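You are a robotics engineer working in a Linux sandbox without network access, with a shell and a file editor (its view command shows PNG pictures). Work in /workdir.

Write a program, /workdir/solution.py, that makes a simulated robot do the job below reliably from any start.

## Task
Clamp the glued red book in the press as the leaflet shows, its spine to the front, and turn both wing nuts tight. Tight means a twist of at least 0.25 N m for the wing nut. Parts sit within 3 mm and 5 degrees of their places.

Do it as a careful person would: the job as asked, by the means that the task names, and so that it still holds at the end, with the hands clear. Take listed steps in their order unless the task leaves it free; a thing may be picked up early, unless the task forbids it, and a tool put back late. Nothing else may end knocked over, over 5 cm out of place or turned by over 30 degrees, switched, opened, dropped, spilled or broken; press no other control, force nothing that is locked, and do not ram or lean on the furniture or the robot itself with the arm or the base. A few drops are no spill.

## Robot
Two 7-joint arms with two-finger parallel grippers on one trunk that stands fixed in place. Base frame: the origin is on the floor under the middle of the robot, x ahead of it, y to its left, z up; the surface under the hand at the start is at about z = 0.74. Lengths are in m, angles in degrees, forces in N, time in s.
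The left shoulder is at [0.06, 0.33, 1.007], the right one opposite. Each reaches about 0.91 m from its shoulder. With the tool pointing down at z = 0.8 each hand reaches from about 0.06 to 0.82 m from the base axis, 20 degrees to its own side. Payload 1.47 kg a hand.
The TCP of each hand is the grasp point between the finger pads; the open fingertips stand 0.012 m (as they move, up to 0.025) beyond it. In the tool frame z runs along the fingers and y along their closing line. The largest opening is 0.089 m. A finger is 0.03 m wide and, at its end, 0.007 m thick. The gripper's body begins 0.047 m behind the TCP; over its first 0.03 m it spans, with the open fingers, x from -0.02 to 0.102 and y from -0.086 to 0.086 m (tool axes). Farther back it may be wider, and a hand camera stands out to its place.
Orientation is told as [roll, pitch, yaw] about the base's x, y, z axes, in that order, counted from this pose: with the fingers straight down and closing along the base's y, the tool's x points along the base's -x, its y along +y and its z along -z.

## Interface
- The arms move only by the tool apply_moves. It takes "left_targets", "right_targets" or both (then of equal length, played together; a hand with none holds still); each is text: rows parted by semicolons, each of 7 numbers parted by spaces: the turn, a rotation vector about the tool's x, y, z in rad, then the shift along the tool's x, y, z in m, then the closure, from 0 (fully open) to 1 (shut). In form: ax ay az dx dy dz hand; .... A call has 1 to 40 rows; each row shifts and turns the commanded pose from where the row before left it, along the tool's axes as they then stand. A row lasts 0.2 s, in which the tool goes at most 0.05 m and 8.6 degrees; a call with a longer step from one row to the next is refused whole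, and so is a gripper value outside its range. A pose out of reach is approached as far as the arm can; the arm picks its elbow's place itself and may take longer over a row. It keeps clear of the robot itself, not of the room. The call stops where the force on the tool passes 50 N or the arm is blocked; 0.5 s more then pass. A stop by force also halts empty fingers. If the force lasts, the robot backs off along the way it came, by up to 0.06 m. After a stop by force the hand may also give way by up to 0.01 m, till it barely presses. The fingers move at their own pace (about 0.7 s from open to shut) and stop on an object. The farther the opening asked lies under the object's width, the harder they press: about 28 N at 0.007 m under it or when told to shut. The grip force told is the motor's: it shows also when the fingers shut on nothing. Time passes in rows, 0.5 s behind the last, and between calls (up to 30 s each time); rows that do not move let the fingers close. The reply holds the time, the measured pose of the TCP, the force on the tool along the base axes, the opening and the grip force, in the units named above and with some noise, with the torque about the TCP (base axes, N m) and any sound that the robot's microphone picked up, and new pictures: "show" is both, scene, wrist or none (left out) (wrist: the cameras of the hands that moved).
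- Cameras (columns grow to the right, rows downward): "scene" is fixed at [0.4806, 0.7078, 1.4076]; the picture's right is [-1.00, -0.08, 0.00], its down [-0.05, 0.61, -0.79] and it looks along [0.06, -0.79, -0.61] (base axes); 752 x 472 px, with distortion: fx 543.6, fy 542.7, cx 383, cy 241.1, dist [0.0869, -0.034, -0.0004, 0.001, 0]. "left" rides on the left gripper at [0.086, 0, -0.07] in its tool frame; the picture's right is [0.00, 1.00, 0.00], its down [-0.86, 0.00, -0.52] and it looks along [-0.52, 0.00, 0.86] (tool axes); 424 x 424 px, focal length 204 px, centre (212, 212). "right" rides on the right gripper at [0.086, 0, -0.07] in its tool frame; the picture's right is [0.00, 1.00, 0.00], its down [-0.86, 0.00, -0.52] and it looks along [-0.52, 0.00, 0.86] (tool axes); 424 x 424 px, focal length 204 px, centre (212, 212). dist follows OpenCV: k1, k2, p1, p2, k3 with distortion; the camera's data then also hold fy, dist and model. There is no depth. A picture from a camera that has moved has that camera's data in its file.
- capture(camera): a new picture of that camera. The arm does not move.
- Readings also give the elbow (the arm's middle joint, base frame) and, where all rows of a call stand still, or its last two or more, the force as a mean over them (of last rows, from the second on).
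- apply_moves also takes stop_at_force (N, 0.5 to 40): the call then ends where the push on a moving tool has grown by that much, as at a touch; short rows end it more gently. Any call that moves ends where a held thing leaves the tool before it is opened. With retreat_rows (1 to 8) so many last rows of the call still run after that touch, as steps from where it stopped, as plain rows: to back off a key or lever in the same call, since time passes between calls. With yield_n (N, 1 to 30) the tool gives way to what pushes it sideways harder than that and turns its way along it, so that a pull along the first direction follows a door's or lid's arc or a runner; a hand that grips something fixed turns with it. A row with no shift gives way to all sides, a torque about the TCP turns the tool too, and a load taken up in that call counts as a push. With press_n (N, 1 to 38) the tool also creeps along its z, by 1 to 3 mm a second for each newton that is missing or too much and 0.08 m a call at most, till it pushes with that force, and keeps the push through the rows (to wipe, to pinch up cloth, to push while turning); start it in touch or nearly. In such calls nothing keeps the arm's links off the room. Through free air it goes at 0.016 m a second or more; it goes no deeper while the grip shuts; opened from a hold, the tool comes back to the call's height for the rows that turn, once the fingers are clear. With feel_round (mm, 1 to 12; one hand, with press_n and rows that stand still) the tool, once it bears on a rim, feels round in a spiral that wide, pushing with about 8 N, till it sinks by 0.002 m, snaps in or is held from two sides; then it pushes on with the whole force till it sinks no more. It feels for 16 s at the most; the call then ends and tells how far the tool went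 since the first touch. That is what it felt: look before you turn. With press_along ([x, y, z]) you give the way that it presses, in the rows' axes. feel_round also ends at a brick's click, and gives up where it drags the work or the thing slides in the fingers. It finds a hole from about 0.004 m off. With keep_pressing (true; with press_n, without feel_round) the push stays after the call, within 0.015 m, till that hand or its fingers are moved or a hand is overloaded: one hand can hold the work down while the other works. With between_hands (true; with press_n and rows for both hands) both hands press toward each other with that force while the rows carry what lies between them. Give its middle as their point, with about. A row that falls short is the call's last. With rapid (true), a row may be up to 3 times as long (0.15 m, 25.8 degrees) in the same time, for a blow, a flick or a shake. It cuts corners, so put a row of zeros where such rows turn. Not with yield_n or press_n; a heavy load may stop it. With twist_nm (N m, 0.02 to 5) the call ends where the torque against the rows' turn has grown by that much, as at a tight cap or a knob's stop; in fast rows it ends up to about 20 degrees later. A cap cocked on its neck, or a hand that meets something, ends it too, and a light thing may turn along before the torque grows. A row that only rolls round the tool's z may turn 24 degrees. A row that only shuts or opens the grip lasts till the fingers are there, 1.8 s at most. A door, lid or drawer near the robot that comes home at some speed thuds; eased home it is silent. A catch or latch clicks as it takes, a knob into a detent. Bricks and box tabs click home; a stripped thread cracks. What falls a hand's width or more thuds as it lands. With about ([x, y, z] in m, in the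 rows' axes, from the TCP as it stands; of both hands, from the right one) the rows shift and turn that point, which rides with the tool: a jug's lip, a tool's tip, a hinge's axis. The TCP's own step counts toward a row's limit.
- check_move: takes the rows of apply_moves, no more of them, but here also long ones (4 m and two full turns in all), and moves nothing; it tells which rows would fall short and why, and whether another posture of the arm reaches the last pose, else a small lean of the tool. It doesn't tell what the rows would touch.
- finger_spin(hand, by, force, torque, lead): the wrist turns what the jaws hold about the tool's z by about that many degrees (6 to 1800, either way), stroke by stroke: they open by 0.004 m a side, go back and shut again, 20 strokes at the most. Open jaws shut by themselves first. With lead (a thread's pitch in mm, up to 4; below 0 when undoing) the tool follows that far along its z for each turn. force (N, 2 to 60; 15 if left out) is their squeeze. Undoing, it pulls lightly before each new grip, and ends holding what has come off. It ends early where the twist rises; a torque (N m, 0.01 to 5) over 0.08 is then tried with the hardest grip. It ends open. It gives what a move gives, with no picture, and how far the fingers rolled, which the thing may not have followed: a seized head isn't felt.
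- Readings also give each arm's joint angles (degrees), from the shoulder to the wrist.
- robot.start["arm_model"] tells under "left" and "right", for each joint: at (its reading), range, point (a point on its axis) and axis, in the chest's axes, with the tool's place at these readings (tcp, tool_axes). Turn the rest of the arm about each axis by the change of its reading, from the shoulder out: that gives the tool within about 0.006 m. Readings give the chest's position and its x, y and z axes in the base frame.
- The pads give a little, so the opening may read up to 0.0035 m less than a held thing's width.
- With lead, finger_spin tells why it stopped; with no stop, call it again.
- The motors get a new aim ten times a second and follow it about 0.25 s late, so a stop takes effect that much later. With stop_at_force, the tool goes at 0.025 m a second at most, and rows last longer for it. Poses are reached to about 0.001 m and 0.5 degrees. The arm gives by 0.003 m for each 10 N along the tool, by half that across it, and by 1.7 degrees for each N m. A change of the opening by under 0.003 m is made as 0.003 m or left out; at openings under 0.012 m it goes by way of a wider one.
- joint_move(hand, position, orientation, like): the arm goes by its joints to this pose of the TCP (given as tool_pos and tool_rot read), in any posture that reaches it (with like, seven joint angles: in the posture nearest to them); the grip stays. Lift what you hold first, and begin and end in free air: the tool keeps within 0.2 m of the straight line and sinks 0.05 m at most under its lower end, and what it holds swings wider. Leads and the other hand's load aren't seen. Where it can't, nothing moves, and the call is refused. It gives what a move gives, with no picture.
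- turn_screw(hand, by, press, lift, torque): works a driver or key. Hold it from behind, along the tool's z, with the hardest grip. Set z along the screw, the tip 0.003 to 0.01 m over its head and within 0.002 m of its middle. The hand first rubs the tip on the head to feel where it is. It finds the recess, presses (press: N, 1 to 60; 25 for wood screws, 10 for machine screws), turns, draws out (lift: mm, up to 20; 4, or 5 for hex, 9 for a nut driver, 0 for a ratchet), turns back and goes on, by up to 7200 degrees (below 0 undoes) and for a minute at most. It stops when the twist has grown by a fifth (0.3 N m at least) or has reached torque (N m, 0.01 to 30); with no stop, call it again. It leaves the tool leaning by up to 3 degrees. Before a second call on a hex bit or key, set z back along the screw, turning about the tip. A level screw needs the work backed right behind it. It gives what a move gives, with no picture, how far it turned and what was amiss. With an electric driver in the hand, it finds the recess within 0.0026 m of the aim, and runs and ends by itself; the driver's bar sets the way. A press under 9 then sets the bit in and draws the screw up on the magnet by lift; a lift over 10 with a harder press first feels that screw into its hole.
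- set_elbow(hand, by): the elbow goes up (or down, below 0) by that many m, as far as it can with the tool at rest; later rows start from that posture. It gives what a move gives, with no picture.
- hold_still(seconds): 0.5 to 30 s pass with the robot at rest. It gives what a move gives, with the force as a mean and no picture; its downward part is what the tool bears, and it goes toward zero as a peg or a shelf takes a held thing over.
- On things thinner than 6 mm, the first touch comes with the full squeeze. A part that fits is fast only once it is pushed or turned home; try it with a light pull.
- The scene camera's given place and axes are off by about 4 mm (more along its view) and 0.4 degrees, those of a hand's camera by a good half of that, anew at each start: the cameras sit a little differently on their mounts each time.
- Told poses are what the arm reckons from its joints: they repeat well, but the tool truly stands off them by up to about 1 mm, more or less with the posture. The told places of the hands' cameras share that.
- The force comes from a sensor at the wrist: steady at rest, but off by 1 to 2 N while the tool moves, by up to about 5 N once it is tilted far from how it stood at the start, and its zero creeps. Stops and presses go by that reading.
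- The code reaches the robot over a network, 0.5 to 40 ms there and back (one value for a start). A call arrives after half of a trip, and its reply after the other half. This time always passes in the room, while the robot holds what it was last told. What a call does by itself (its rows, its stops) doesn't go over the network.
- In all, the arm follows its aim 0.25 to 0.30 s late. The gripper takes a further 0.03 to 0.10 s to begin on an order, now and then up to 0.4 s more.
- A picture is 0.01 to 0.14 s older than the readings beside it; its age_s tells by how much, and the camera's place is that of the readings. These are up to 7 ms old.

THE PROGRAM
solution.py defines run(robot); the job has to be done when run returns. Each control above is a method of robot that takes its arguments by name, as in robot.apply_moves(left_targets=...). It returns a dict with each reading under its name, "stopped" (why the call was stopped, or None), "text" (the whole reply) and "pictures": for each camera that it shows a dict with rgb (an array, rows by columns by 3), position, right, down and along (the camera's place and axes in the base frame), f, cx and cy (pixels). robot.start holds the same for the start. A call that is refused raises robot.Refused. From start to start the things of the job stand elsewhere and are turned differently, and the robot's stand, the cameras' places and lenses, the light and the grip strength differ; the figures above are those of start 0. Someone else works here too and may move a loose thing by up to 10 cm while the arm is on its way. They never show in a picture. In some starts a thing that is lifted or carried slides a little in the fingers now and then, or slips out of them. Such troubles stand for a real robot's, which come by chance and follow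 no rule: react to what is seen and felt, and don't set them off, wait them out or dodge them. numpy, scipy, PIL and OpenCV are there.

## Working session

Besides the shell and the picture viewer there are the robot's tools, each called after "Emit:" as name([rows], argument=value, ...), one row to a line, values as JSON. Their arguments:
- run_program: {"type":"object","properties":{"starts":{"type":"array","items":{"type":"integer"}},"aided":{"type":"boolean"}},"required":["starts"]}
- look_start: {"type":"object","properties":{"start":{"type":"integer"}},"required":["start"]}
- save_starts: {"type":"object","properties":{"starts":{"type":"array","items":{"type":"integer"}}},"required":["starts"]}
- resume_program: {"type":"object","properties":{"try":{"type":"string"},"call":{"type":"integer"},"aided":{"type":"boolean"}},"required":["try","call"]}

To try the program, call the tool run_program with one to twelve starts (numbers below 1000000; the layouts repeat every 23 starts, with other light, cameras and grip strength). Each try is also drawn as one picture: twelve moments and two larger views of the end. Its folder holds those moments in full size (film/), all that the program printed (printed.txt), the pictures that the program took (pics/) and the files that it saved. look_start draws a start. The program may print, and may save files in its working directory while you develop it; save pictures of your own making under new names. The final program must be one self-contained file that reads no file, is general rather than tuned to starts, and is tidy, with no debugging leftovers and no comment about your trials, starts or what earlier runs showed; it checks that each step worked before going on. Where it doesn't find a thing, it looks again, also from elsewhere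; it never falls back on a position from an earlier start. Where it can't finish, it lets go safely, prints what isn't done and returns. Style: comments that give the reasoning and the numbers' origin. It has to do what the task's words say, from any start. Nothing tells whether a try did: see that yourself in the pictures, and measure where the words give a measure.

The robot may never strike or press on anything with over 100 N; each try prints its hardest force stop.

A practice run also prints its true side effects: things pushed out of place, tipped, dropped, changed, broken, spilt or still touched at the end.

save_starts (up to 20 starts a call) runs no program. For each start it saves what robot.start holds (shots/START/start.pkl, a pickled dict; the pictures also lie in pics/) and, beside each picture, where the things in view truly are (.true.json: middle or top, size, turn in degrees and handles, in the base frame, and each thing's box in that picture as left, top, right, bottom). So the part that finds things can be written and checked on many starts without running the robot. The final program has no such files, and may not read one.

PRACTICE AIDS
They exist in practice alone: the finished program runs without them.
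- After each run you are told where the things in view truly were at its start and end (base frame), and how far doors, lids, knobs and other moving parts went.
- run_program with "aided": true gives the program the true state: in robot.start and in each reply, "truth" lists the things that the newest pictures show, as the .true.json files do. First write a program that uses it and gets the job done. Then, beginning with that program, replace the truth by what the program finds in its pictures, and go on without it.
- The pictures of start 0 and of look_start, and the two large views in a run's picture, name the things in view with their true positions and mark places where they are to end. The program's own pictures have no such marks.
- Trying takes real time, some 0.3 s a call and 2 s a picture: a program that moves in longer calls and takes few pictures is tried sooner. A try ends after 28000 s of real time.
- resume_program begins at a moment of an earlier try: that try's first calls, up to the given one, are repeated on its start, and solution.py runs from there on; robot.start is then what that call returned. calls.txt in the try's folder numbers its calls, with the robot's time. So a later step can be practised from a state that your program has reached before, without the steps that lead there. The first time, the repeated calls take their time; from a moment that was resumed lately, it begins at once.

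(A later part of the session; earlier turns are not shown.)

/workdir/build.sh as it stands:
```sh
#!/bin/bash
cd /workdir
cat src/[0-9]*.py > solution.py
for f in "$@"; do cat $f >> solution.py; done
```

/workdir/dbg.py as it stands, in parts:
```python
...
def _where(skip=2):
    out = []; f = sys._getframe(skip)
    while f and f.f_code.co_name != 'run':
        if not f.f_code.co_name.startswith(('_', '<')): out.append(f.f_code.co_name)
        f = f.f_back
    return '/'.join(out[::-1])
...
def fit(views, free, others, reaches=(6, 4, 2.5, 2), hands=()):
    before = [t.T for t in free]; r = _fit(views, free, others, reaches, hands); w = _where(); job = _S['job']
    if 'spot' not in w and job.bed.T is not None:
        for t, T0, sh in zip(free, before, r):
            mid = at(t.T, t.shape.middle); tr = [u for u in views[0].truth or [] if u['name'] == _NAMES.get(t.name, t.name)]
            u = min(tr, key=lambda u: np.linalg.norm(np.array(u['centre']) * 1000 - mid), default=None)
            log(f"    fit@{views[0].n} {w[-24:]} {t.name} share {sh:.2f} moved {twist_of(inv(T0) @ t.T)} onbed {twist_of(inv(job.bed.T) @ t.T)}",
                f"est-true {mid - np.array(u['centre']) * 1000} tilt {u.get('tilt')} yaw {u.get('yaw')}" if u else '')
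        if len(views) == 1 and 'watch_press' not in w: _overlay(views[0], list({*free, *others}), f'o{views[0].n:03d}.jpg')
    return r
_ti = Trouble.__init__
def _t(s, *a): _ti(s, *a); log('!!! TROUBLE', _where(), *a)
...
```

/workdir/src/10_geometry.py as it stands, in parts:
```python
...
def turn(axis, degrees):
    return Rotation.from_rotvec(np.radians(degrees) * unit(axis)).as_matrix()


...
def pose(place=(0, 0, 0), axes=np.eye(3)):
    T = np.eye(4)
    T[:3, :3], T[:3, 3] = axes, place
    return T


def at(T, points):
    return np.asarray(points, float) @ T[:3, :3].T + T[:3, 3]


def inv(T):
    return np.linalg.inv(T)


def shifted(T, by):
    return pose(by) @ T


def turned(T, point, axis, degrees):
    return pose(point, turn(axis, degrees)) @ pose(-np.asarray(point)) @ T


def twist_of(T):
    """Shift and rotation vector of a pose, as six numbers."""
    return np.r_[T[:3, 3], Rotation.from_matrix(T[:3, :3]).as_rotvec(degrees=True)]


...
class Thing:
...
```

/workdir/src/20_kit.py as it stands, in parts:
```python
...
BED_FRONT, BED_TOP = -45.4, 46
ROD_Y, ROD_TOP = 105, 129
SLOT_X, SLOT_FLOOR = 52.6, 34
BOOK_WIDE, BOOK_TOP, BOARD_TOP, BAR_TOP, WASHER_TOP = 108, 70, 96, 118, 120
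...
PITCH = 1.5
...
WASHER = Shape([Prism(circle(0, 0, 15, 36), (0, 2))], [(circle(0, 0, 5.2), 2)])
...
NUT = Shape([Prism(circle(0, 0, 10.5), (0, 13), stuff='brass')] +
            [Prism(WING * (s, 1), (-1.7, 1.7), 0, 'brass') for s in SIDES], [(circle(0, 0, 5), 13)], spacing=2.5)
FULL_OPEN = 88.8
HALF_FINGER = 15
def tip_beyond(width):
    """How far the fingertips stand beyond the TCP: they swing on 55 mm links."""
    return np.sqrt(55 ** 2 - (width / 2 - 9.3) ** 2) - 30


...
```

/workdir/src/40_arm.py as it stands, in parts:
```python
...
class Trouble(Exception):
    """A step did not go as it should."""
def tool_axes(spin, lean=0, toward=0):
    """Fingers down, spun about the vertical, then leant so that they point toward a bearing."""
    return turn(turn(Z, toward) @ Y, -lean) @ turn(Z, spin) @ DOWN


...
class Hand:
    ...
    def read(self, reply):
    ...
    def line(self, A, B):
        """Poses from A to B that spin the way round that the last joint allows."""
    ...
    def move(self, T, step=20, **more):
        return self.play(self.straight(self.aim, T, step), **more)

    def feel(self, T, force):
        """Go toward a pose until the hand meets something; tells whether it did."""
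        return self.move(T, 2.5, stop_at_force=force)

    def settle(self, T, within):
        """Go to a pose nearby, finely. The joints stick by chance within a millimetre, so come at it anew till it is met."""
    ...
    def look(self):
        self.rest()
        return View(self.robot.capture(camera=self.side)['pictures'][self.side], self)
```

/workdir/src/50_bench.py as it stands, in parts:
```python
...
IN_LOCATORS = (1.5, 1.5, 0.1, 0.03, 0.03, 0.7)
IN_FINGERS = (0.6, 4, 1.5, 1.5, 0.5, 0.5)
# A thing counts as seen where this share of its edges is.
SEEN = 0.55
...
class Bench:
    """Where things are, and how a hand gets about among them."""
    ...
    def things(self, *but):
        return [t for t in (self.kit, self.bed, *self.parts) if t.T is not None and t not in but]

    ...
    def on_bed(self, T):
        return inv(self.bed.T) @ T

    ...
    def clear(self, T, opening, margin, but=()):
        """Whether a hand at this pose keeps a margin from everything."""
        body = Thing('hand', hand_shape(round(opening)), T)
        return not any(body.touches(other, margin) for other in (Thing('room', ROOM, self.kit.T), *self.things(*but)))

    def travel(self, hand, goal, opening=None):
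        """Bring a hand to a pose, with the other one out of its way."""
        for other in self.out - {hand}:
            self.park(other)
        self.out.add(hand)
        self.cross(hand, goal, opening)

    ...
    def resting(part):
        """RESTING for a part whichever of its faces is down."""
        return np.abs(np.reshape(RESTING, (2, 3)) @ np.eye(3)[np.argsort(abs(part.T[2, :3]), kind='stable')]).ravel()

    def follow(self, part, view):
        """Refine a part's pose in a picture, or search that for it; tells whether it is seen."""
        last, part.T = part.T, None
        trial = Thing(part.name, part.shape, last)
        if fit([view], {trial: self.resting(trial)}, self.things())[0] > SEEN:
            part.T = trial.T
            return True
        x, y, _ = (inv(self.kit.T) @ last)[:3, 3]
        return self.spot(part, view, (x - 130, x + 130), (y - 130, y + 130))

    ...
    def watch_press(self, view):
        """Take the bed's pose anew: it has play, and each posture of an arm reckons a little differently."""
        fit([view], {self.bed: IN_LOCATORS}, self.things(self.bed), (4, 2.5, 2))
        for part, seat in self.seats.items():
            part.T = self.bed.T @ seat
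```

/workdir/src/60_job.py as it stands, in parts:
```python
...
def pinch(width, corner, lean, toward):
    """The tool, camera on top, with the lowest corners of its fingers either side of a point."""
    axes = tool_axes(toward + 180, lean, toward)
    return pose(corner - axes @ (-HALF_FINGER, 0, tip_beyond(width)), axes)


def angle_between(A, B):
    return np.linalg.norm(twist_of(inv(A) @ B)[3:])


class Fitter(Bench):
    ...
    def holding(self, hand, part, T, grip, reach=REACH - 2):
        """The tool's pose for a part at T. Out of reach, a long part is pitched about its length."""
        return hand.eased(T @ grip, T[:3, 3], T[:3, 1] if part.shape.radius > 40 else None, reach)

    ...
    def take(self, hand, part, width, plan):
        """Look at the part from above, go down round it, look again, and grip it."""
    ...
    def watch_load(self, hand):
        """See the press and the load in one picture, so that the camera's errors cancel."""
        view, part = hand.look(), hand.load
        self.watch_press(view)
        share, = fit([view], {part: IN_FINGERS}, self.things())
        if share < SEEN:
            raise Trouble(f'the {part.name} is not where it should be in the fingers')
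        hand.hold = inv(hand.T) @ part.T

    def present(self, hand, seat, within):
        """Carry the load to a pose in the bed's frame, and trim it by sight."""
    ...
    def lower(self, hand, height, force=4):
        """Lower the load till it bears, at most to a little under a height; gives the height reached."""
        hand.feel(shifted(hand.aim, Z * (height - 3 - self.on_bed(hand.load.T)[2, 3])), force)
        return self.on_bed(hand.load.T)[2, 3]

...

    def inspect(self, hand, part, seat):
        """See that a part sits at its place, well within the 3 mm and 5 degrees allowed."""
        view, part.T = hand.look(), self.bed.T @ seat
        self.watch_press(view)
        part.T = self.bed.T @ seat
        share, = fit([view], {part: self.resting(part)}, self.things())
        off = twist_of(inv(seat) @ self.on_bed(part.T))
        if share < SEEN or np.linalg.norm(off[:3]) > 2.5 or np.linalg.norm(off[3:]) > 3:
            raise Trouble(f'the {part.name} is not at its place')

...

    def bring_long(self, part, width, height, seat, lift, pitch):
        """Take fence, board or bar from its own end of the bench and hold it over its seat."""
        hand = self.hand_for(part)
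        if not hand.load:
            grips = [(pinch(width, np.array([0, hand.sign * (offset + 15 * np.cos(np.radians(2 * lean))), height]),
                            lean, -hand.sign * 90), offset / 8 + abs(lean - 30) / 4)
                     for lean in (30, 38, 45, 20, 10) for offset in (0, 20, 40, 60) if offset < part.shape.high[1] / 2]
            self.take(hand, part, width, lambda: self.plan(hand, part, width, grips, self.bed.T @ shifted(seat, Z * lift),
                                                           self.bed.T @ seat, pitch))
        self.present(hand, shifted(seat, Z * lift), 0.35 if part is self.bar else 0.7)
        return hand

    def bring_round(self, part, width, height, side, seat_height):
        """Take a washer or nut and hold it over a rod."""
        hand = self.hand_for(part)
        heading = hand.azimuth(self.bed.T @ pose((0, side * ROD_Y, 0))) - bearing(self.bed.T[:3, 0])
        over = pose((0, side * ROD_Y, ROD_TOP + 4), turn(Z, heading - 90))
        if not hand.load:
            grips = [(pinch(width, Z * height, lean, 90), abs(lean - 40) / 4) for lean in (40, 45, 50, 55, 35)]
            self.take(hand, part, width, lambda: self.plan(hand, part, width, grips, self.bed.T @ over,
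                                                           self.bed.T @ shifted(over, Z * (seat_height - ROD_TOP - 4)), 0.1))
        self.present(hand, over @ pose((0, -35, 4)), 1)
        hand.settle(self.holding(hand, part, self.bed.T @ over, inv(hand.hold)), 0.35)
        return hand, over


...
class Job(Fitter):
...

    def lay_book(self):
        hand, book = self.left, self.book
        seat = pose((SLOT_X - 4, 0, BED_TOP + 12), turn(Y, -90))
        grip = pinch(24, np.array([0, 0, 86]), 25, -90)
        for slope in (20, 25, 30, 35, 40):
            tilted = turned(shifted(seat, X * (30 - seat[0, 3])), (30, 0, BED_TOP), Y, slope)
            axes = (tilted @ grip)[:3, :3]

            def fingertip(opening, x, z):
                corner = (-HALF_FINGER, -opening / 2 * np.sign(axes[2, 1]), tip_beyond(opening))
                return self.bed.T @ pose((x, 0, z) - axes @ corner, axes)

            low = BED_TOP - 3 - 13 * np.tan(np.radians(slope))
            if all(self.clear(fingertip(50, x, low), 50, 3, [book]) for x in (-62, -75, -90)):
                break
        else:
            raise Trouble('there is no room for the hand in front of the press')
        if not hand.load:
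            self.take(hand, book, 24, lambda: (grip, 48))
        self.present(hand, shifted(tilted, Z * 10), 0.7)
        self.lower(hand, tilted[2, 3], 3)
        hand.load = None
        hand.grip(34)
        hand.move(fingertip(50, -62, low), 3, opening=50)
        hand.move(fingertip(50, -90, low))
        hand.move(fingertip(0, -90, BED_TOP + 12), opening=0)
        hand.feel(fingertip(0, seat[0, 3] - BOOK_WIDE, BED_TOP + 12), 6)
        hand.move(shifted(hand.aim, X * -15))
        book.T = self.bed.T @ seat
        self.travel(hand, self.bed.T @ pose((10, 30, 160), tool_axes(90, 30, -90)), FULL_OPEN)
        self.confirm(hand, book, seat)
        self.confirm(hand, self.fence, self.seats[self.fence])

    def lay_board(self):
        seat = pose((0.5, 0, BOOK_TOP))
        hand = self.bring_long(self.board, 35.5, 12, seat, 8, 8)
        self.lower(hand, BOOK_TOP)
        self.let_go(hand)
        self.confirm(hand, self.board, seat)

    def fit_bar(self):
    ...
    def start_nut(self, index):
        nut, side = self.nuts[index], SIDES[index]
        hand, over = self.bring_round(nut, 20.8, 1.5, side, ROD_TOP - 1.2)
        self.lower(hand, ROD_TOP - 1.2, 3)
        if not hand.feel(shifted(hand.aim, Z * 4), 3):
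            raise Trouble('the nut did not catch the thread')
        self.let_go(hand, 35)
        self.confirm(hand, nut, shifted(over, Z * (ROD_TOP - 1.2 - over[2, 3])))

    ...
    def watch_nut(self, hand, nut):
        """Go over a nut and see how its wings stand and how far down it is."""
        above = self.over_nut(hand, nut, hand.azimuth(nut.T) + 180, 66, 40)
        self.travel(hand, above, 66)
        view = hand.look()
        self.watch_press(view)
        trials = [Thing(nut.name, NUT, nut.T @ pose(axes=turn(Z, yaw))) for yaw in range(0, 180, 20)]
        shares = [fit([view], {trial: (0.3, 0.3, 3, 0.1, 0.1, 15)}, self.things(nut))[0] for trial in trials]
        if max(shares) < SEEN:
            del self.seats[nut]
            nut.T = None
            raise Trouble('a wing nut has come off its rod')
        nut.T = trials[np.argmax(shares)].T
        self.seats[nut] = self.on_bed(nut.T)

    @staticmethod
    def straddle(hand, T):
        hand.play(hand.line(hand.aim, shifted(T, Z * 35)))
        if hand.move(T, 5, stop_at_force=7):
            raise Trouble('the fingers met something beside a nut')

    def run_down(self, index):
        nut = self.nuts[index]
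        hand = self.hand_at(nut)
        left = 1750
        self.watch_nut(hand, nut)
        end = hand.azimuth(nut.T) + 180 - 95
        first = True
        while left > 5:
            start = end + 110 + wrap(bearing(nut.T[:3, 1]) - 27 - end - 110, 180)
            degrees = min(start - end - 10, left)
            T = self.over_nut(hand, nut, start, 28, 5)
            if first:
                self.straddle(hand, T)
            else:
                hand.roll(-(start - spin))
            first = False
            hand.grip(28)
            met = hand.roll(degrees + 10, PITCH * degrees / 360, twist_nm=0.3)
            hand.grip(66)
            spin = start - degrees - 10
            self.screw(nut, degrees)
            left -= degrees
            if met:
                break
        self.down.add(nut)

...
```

View /workdir/v/s.png

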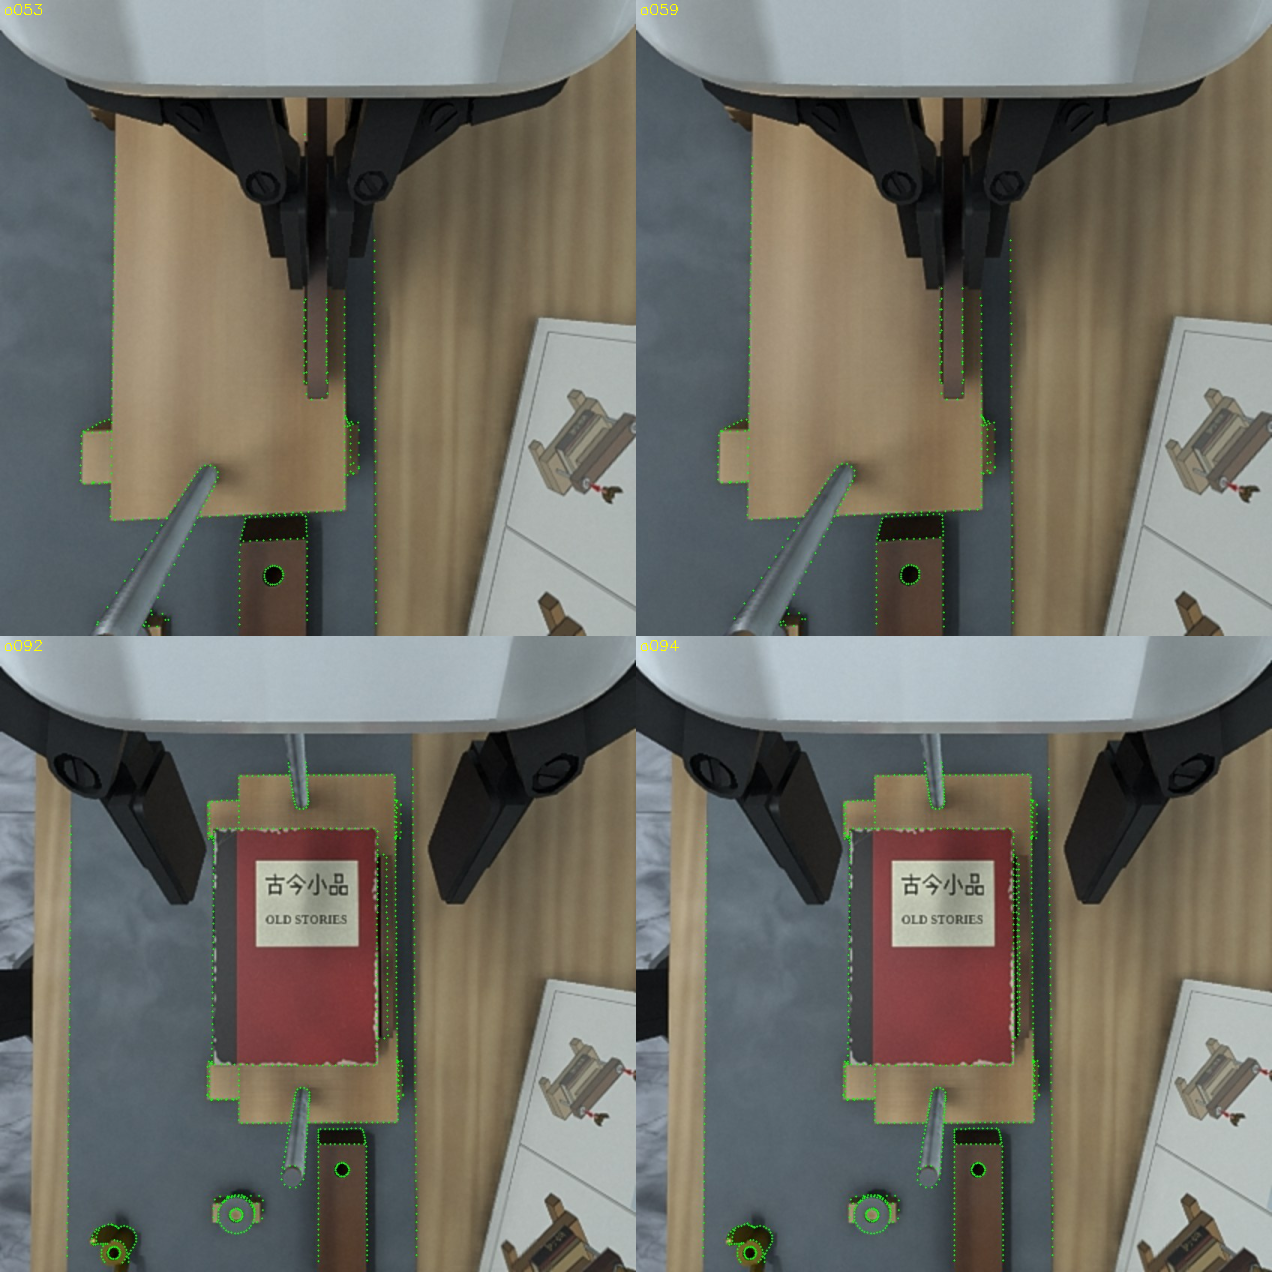

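```bash
cd /workdir
python3 - <<'P'
p='src/60_job.py'; s=open(p).read()
a=s.index("    def lay_book(self):"); b=s.index("    def lay_board(self):")
s=s[:a]+'''    def lay_book(self):
        """Fore edge down on the bed, spine on the lower finger, finger out; then a push toward the fence."""
        hand, book = self.left, self.book
        seat = pose((FENCE_FACE, 0, BED_TOP + 12), turn(Y, -90))
        grip = pinch(24, Z * 86, 25, -90)

        def fingertip(opening, x, z):
            """The tool with the foremost corner of its lower pad at a place in the bed's frame."""
            axes = (tilted @ grip)[:3, :3]
            corner = (-HALF_FINGER, -opening / 2 * np.sign(axes[2, 1]), tip_beyond(opening))
            return bed @ pose((x, 0, z) - axes @ corner, axes)

        bed = self.bed.T
        for slope in (20, 25, 30, 35, 40):
            tilted = turned(shifted(seat, X * (30 - FENCE_FACE)), (30, 0, BED_TOP), Y, slope)
            low = BED_TOP - 3 - 13 * np.tan(np.radians(slope))
            if all(self.clear(fingertip(50, x, low), 50, 3, [book]) for x in (-62, -75, -90)):
                break
        else:
            raise Trouble('there is no room for the hand in front of the press')

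        if hand.load or angle_between(book.T, self.bed.T @ seat) > 45:
            if not hand.load:
                self.take(hand, book, 24, lambda: (grip, 48))
            self.present(hand, shifted(tilted, Z * 10), 0.7)
            self.lower(hand, tilted[2, 3], 3)
            bed, hand.load, book.T = self.bed.T, None, self.bed.T @ seat
            hand.grip(34)
            hand.move(fingertip(50, -62, low), 3, opening=50)
            hand.move(fingertip(50, -90, low))
            hand.move(fingertip(0, -90, BED_TOP + 12), opening=0)
        else:
            self.travel(hand, fingertip(0, -90, BED_TOP + 12), 0)

        # The fence is loose in its slot and tips at a touch too light to feel. So the first push
        # stays short by more than the arm can err, and a look from above tells what is missing.
        spine = FENCE_FACE - BOOK_WIDE - 2
        for _ in range(4):
            hand.feel(fingertip(0, spine, BED_TOP + 12), 6)
            hand.move(shifted(hand.aim, X * -15))
            self.travel(hand, self.bed.T @ pose((10, 30, 160), tool_axes(90, 30, -90)), FULL_OPEN)
            self.inspect(hand, book, seat, 8)
            gap = FENCE_FACE - at(self.on_bed(book.T), [(0, -60, 0), (0, 60, 0)])[:, 0].max()
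            if gap < 1.3:
                return self.confirm(hand, book, seat)
            spine += gap - 0.5
            self.travel(hand, fingertip(0, -90, BED_TOP + 12), 0)
        raise Trouble('the book does not go up to the fence')

'''+s[b:]

a=s.index("    def inspect(self, hand, part, seat):"); b=s.index("    def bring_long(")
s=s[:a]+'''    def inspect(self, hand, part, seat, within=2.5):
        """See that a part sits at a place, by default well within the 3 mm and 5 degrees allowed."""
        view, part.T = hand.look(), self.bed.T @ seat
        self.watch_press(view)
        part.T = self.bed.T @ seat
        # A nut may have turned by any amount, and the turn of a round part is of no account.
        guesses = [part.T @ pose(axes=turn(Z, yaw)) for yaw in (range(0, 180, 20) if part.shape is NUT else [0])]
        share = self.best_fit(view, part, guesses, ON_ROD if part.shape is NUT else self.resting(part))
        off = twist_of(inv(seat) @ self.on_bed(part.T))
        if share < SEEN:
            part.T = None
            raise Trouble(f'the {part.name} is not seen at its place')
        if np.linalg.norm(off[:3]) > within or part.shape not in (WASHER, NUT) and np.linalg.norm(off[3:]) > 1.2 * within:
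            raise Trouble(f'the {part.name} is off its place')

    def confirm(self, hand, part, seat):
        self.seats.pop(part, None)
        self.inspect(hand, part, seat)
        self.seats[part] = self.on_bed(part.T)

'''+s[b:]

s=s.replace('''        share, = fit([view], {part: IN_FINGERS}, self.things())
        if share < SEEN:
            raise Trouble(f'the {part.name} is not where it should be in the fingers')
''','''        # It may have slid between the pads, or swivelled about their closing line.
        slides = sorted(itertools.product((0, -5, 5), (0, -5, 5), (0, -8, 8, -16, 16)), key=np.linalg.norm)
        guesses = [hand.T @ pose((x, 0, z), turn(Y, swivel)) @ hand.hold for x, z, swivel in slides]
        # Less of a load shows than of a part on the bench, and its sides only edge on.
        if self.best_fit(view, part, guesses, IN_FINGERS) < 0.75 * SEEN:
            part.T = guesses[0]
            raise Trouble(f'the {part.name} is not where it should be in the fingers')
''')

s=s.replace('''        self.present(hand, over @ pose((0, -35, 4)), 1)
        hand.settle(self.holding(hand, part, self.bed.T @ over, inv(hand.hold)), 0.35)
''','''        # Right over the rod it would hide the rod, so it is looked at a little short of there.
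        self.present(hand, over @ pose((0, -35, 10)), 1)
        goal = self.holding(hand, part, self.bed.T @ over, inv(hand.hold))
        hand.move(shifted(goal, Z * 10))
        if hand.feel(goal, 4):
            raise Trouble(f'the {part.name} hangs lower than it seemed to')
        hand.settle(goal, 0.35)
''')

a=s.index("        view = hand.look()\n        self.watch_press(view)\n        trials"); b=s.index("    @staticmethod\n    def straddle")
s=s[:a]+'''        self.confirm(hand, nut, self.seats[nut])

'''+s[b:]
open(p,'w').write(s)

p='src/50_bench.py'; s=open(p).read()
s=s.replace('''IN_FINGERS =''','''ON_ROD = (0.5, 0.5, 3, 0.1, 0.1, 15)
IN_FINGERS =''')
s=s.replace('''    def follow(self, part, view):''','''    def best_fit(self, view, part, guesses, spread):
        """Fit a part from one guess after another, till one fits well; gives the best share."""
        best = -1
        for guess in guesses:
            trial = Thing(part.name, part.shape, guess)
            share, = fit([view], {trial: spread}, self.things(part))
            if share > best:
                best, part.T = share, trial.T
            if best > 0.8:
                break
        return best

    def follow(self, part, view):''')
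open(p,'w').write(s)
p='src/20_kit.py'; s=open(p).read()
s=s.replace("SLOT_X, SLOT_FLOOR = 52.6, 34","SLOT_X, SLOT_FLOOR, FENCE_FACE = 52.6, 34, 48.6")
open(p,'w').write(s)

p='dbg.py'; s=open(p).read()
s=s.replace('''    if 'spot' not in w and job.bed.T is not None:
''','''    if 'spot' not in w and 'best_fit' not in w and job.bed.T is not None: _logfit(views, free, others, before, r, w)
    return r
_bf = Bench.best_fit
def _b(s, view, part, guesses, spread):
    def best_fit(): return _bf(s, view, part, guesses, spread)
    r = best_fit(); _logfit([view], [part], s.things(), [guesses[0]], [r], _where()); return r
Bench.best_fit = _b
def _logfit(views, free, others, before, r, w):
    if 1:
''').replace('''f'o{views[0].n:03d}.jpg')
    return r
''','''f'o{views[0].n:03d}.jpg')
''').replace('''def _logfit(views, free, others, before, r, w):
    if 1:
''','''def _logfit(views, free, others, before, r, w):
    job = _S['job']
    if 1:
''')
open(p,'w').write(s)
P
sed -n '/^_fit = fit/,/^_ti/p' dbg.py | cut -c1-150
```

```text
_fit = fit
def fit(views, free, others, reaches=(6, 4, 2.5, 2), hands=()):
    before = [t.T for t in free]; r = _fit(views, free, others, reaches, hands); w = _where(); job = _S['job']
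    if 'spot' not in w and 'best_fit' not in w and job.bed.T is not None: _logfit(views, free, others, before, r, w)
    return r
_bf = Bench.best_fit
def _b(s, view, part, guesses, spread):
    def best_fit(): return _bf(s, view, part, guesses, spread)
    r = best_fit(); _logfit([view], [part], s.things(), [guesses[0]], [r], _where()); return r
Bench.best_fit = _b
def _logfit(views, free, others, before, r, w):
    job = _S['job']
    if 1:
        for t, T0, sh in zip(free, before, r):
            mid = at(t.T, t.shape.middle); tr = [u for u in views[0].truth or [] if u['name'] == _NAMES.get(t.name, t.name)]
            u = min(tr, key=lambda u: np.linalg.norm(np.array(u['centre']) * 1000 - mid), default=None)
            log(f"    fit@{views[0].n} {w[-24:]} {t.name} share {sh:.2f} moved {twist_of(inv(T0) @ t.T)} onbed {twist_of(inv(job.bed.T) @ t.T)}",
                f"est-true {mid - np.array(u['centre']) * 1000} tilt {u.get('tilt')} yaw {u.get('yaw')}" if u else '')
        if len(views) == 1 and 'watch_press' not in w: _overlay(views[0], list({*free, *others}), f'o{views[0].n:03d}.jpg')
_ti = Trouble.__init__
```

```bash
cd /workdir; python3 - <<'P'
p='src/50_bench.py'; s=open(p).read()
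s=s.replace("            if share > best:\n                best, part.T = share, trial.T\n            if best > 0.8","            if share > best + 0.06:\n                best, part.T = share, trial.T\n            if best > 0.78")
open(p,'w').write(s)
p='src/60_job.py'; s=open(p).read()
s=s.replace('''        left = 1750
        self.watch_nut(hand, nut)
''','''        self.watch_nut(hand, nut)
        left = (self.seats[nut][2, 3] - WASHER_TOP - 0.5) / PITCH * 360
''')
s=s.replace('''        hand, over = self.bring_round(nut, 20.8''','''        self.down.discard(nut)
        hand, over = self.bring_round(nut, 20.8''')
open(p,'w').write(s)
P
./build.sh dbg.py
```

```text
(no output)
```

Emit:
run_program(starts=[0,5,7,26,40,61], aided=true)

```text
start 0: the program ran to its end; ended at 664 s after 423 calls; force stops 0; side effects: none; picture: runs/031_start0/film.png
truly, at the start (base frame, m): fence strip middle [0.566, 0.27, 0.765], turned -171.0 degrees; glued book middle [0.725, 0.185, 0.803], turned 0.0 degrees; pressing board middle [0.603, 0.147, 0.762], turned -102.0 degrees; cross bar middle [0.726, -0.417, 0.76], turned 93.0 degrees; washer middle [0.628, -0.305, 0.758], turned -90.0 degrees; washer middle [0.628, -0.405, 0.758], turned -90.0 degrees; wing nut middle [0.55, -0.269, 0.762], turned 118.0 degrees; wing nut middle [0.535, -0.374, 0.762], turned -32.0 degrees; press kit board middle [0.63, -0.085, 0.759], turned -90.0 degrees; book press bed middle [0.685, -0.085, 0.814], turned -90.0 degrees
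truly, at the end (base frame, m): fence strip middle [0.739, -0.085, 0.799], turned 90.0 degrees; glued book middle [0.681, -0.086, 0.807], turned 59.0 degrees; pressing board middle [0.686, -0.085, 0.832], turned -90.0 degrees; cross bar middle [0.685, -0.084, 0.856], turned -90.0 degrees; washer middle [0.684, -0.19, 0.868], turned -78.0 degrees; washer middle [0.686, 0.019, 0.868], turned -46.0 degrees; wing nut middle [0.685, -0.19, 0.882], turned 129.0 degrees; wing nut middle [0.685, 0.02, 0.882], turned -30.0 degrees
Mishap: the fence missed its slot
Mishap: the fence missed its slot
Mishap: the pressing board slipped out of the fingers
The book is clamped and both wing nuts are tight.

start 5: the program ran to its end; ended at 746 s after 486 calls; force stops 0; side effects: none; picture: runs/031_start5/film.png
truly, at the start (base frame, m): fence strip middle [0.448, 0.292, 0.744], turned -75.0 degrees; glued book middle [0.725, 0.385, 0.803], turned 0.0 degrees; pressing board middle [0.59, 0.483, 0.762], turned 98.0 degrees; cross bar middle [0.715, -0.165, 0.76], turned -90.0 degrees; washer middle [0.628, -0.105, 0.758], turned -90.0 degrees; washer middle [0.628, -0.205, 0.758], turned -90.0 degrees; wing nut middle [0.538, -0.061, 0.762], turned 162.0 degrees; wing nut middle [0.543, -0.28, 0.762], turned -154.0 degrees; press kit board middle [0.63, 0.115, 0.759], turned -90.0 degrees; book press bed middle [0.685, 0.115, 0.814], turned -90.0 degrees
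truly, at the end (base frame, m): fence strip middle [0.739, 0.115, 0.799], turned -90.0 degrees; glued book middle [0.681, 0.115, 0.807], turned -84.0 degrees; pressing board middle [0.686, 0.115, 0.832], turned -90.0 degrees; cross bar middle [0.686, 0.116, 0.856], turned -90.0 degrees; washer middle [0.686, 0.22, 0.868], turned -66.0 degrees; washer middle [0.685, 0.011, 0.868], turned -75.0 degrees; wing nut middle [0.686, 0.22, 0.882], turned 161.0 degrees; wing nut middle [0.685, 0.01, 0.882], turned 58.0 degrees
The book is clamped and both wing nuts are tight.

start 7: the program ran to its end; ended at 713 s after 542 calls; force stops 0; side effects: none; picture: runs/031_start7/film.png
truly, at the start (base frame, m): fence strip middle [0.558, 0.385, 0.765], turned -90.0 degrees; glued book middle [0.775, 0.385, 0.803], turned 0.0 degrees; pressing board middle [0.665, 0.395, 0.762], turned -179.0 degrees; cross bar middle [0.765, -0.165, 0.76], turned -90.0 degrees; washer middle [0.678, -0.105, 0.758], turned -90.0 degrees; washer middle [0.678, -0.205, 0.758], turned -90.0 degrees; wing nut middle [0.579, -0.133, 0.762], turned -68.0 degrees; wing nut middle [0.559, -0.281, 0.762], turned -27.0 degrees
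truly, at the end (base frame, m): fence strip middle [0.788, 0.115, 0.799], turned 90.0 degrees; glued book middle [0.938, 0.315, 0.752], turned -175.0 degrees; pressing board middle [0.665, 0.395, 0.762], turned -179.0 degrees; cross bar middle [0.765, -0.165, 0.76], turned -90.0 degrees; washer middle [0.678, -0.105, 0.758], turned -90.0 degrees; washer middle [0.678, -0.205, 0.758], turned -90.0 degrees; wing nut middle [0.579, -0.133, 0.762], turned -68.0 degrees; wing nut middle [0.559, -0.281, 0.762], turned -27.0 degrees
Mishap: the book slipped out of the fingers
Mishap: the book could not be gripped
Mishap: the book could not be gripped
Mishap: the book could not be gripped
Mishap: the book could not be gripped
Mishap: the book could not be gripped
Mishap: the book could not be gripped
Mishap: the book could not be gripped
Not done: book on the bed, pressing board on the book, cross bar on the rods, left washer on its rod, right washer on its rod, left wing nut on its rod, right wing nut on its rod, left wing nut run down, right wing nut run down, wing nuts tight

start 26: the program ran to its end; ended at 578 s after 380 calls; force stops 0; side effects: none; picture: runs/031_start26/film.png
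truly, at the start (base frame, m): fence strip middle [0.508, 0.385, 0.765], turned -90.0 degrees; glued book middle [0.725, 0.385, 0.803], turned 0.0 degrees; pressing board middle [0.614, 0.414, 0.762], turned -103.0 degrees; cross bar middle [0.715, -0.165, 0.76], turned -90.0 degrees; washer middle [0.628, -0.105, 0.758], turned -90.0 degrees; washer middle [0.628, -0.205, 0.758], turned -90.0 degrees; wing nut middle [0.564, -0.171, 0.762], turned -125.0 degrees; wing nut middle [0.547, -0.3, 0.762], turned -153.0 degrees; press kit board middle [0.63, 0.115, 0.759], turned -90.0 degrees; book press bed middle [0.685, 0.115, 0.814], turned -90.0 degrees
truly, at the end (base frame, m): fence strip middle [0.738, 0.115, 0.799], turned 90.0 degrees; glued book middle [0.68, 0.117, 0.807], turned 85.0 degrees; pressing board middle [0.687, 0.115, 0.832], turned 89.0 degrees; cross bar middle [0.686, 0.116, 0.856], turned -90.0 degrees; washer middle [0.686, 0.22, 0.868], turned -66.0 degrees; washer middle [0.685, 0.011, 0.868], turned -80.0 degrees; wing nut middle [0.685, 0.01, 0.882], turned 162.0 degrees; wing nut middle [0.686, 0.22, 0.882], turned 128.0 degrees
The book is clamped and both wing nuts are tight.

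start 40: the program ran to its end; ended at 573 s after 384 calls; force stops 0; side effects: none; picture: runs/031_start40/film.png
truly, at the start (base frame, m): fence strip middle [0.449, 0.401, 0.765], turned -46.0 degrees; glued book middle [0.675, 0.385, 0.803], turned 0.0 degrees; pressing board middle [0.555, 0.385, 0.762], turned -90.0 degrees; cross bar middle [0.495, 0.122, 0.76], turned 85.0 degrees; washer middle [0.578, -0.105, 0.758], turned -90.0 degrees; washer middle [0.578, -0.205, 0.758], turned -90.0 degrees; wing nut middle [0.512, -0.06, 0.762], turned -94.0 degrees; wing nut middle [0.503, -0.247, 0.762], turned -52.0 degrees; press kit board middle [0.58, 0.115, 0.759], turned -90.0 degrees; book press bed middle [0.635, 0.115, 0.814], turned -90.0 degrees
truly, at the end (base frame, m): fence strip middle [0.689, 0.115, 0.799], turned -90.0 degrees; glued book middle [0.631, 0.117, 0.807], turned -68.0 degrees; pressing board middle [0.637, 0.115, 0.832], turned 90.0 degrees; cross bar middle [0.635, 0.115, 0.856], turned 90.0 degrees; washer middle [0.635, 0.22, 0.868], turned -64.0 degrees; washer middle [0.635, 0.011, 0.868], turned -74.0 degrees; wing nut middle [0.635, 0.22, 0.882], turned 162.0 degrees; wing nut middle [0.635, 0.01, 0.882], turned -36.0 degrees
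The book is clamped and both wing nuts are tight.

start 61: the program ran to its end; ended at 649 s after 411 calls; force stops 0; side effects: none; picture: runs/031_start61/film.png
truly, at the start (base frame, m): fence strip middle [0.473, 0.392, 0.756], turned -90.0 degrees; glued book middle [0.725, 0.335, 0.803], turned 0.0 degrees; pressing board middle [0.611, 0.301, 0.762], turned -78.0 degrees; cross bar middle [0.715, -0.215, 0.76], turned -90.0 degrees; washer middle [0.628, -0.155, 0.758], turned -90.0 degrees; washer middle [0.628, -0.255, 0.758], turned -90.0 degrees; wing nut middle [0.573, -0.149, 0.762], turned -25.0 degrees; wing nut middle [0.559, -0.311, 0.762], turned 119.0 degrees; press kit board middle [0.63, 0.065, 0.759], turned -90.0 degrees; book press bed middle [0.685, 0.065, 0.814], turned -90.0 degrees
truly, at the end (base frame, m): fence strip middle [0.738, 0.064, 0.799], turned 90.0 degrees; glued book middle [0.68, 0.065, 0.807], turned -59.0 degrees; pressing board middle [0.687, 0.064, 0.832], turned -91.0 degrees; cross bar middle [0.686, 0.065, 0.856], turned -90.0 degrees; washer middle [0.686, 0.169, 0.868], turned -70.0 degrees; washer middle [0.685, -0.04, 0.868], turned -81.0 degrees; wing nut middle [0.685, -0.04, 0.882], turned -44.0 degrees; wing nut middle [0.686, 0.17, 0.882], turned 154.0 degrees
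The book is clamped and both wing nuts are tight.
```

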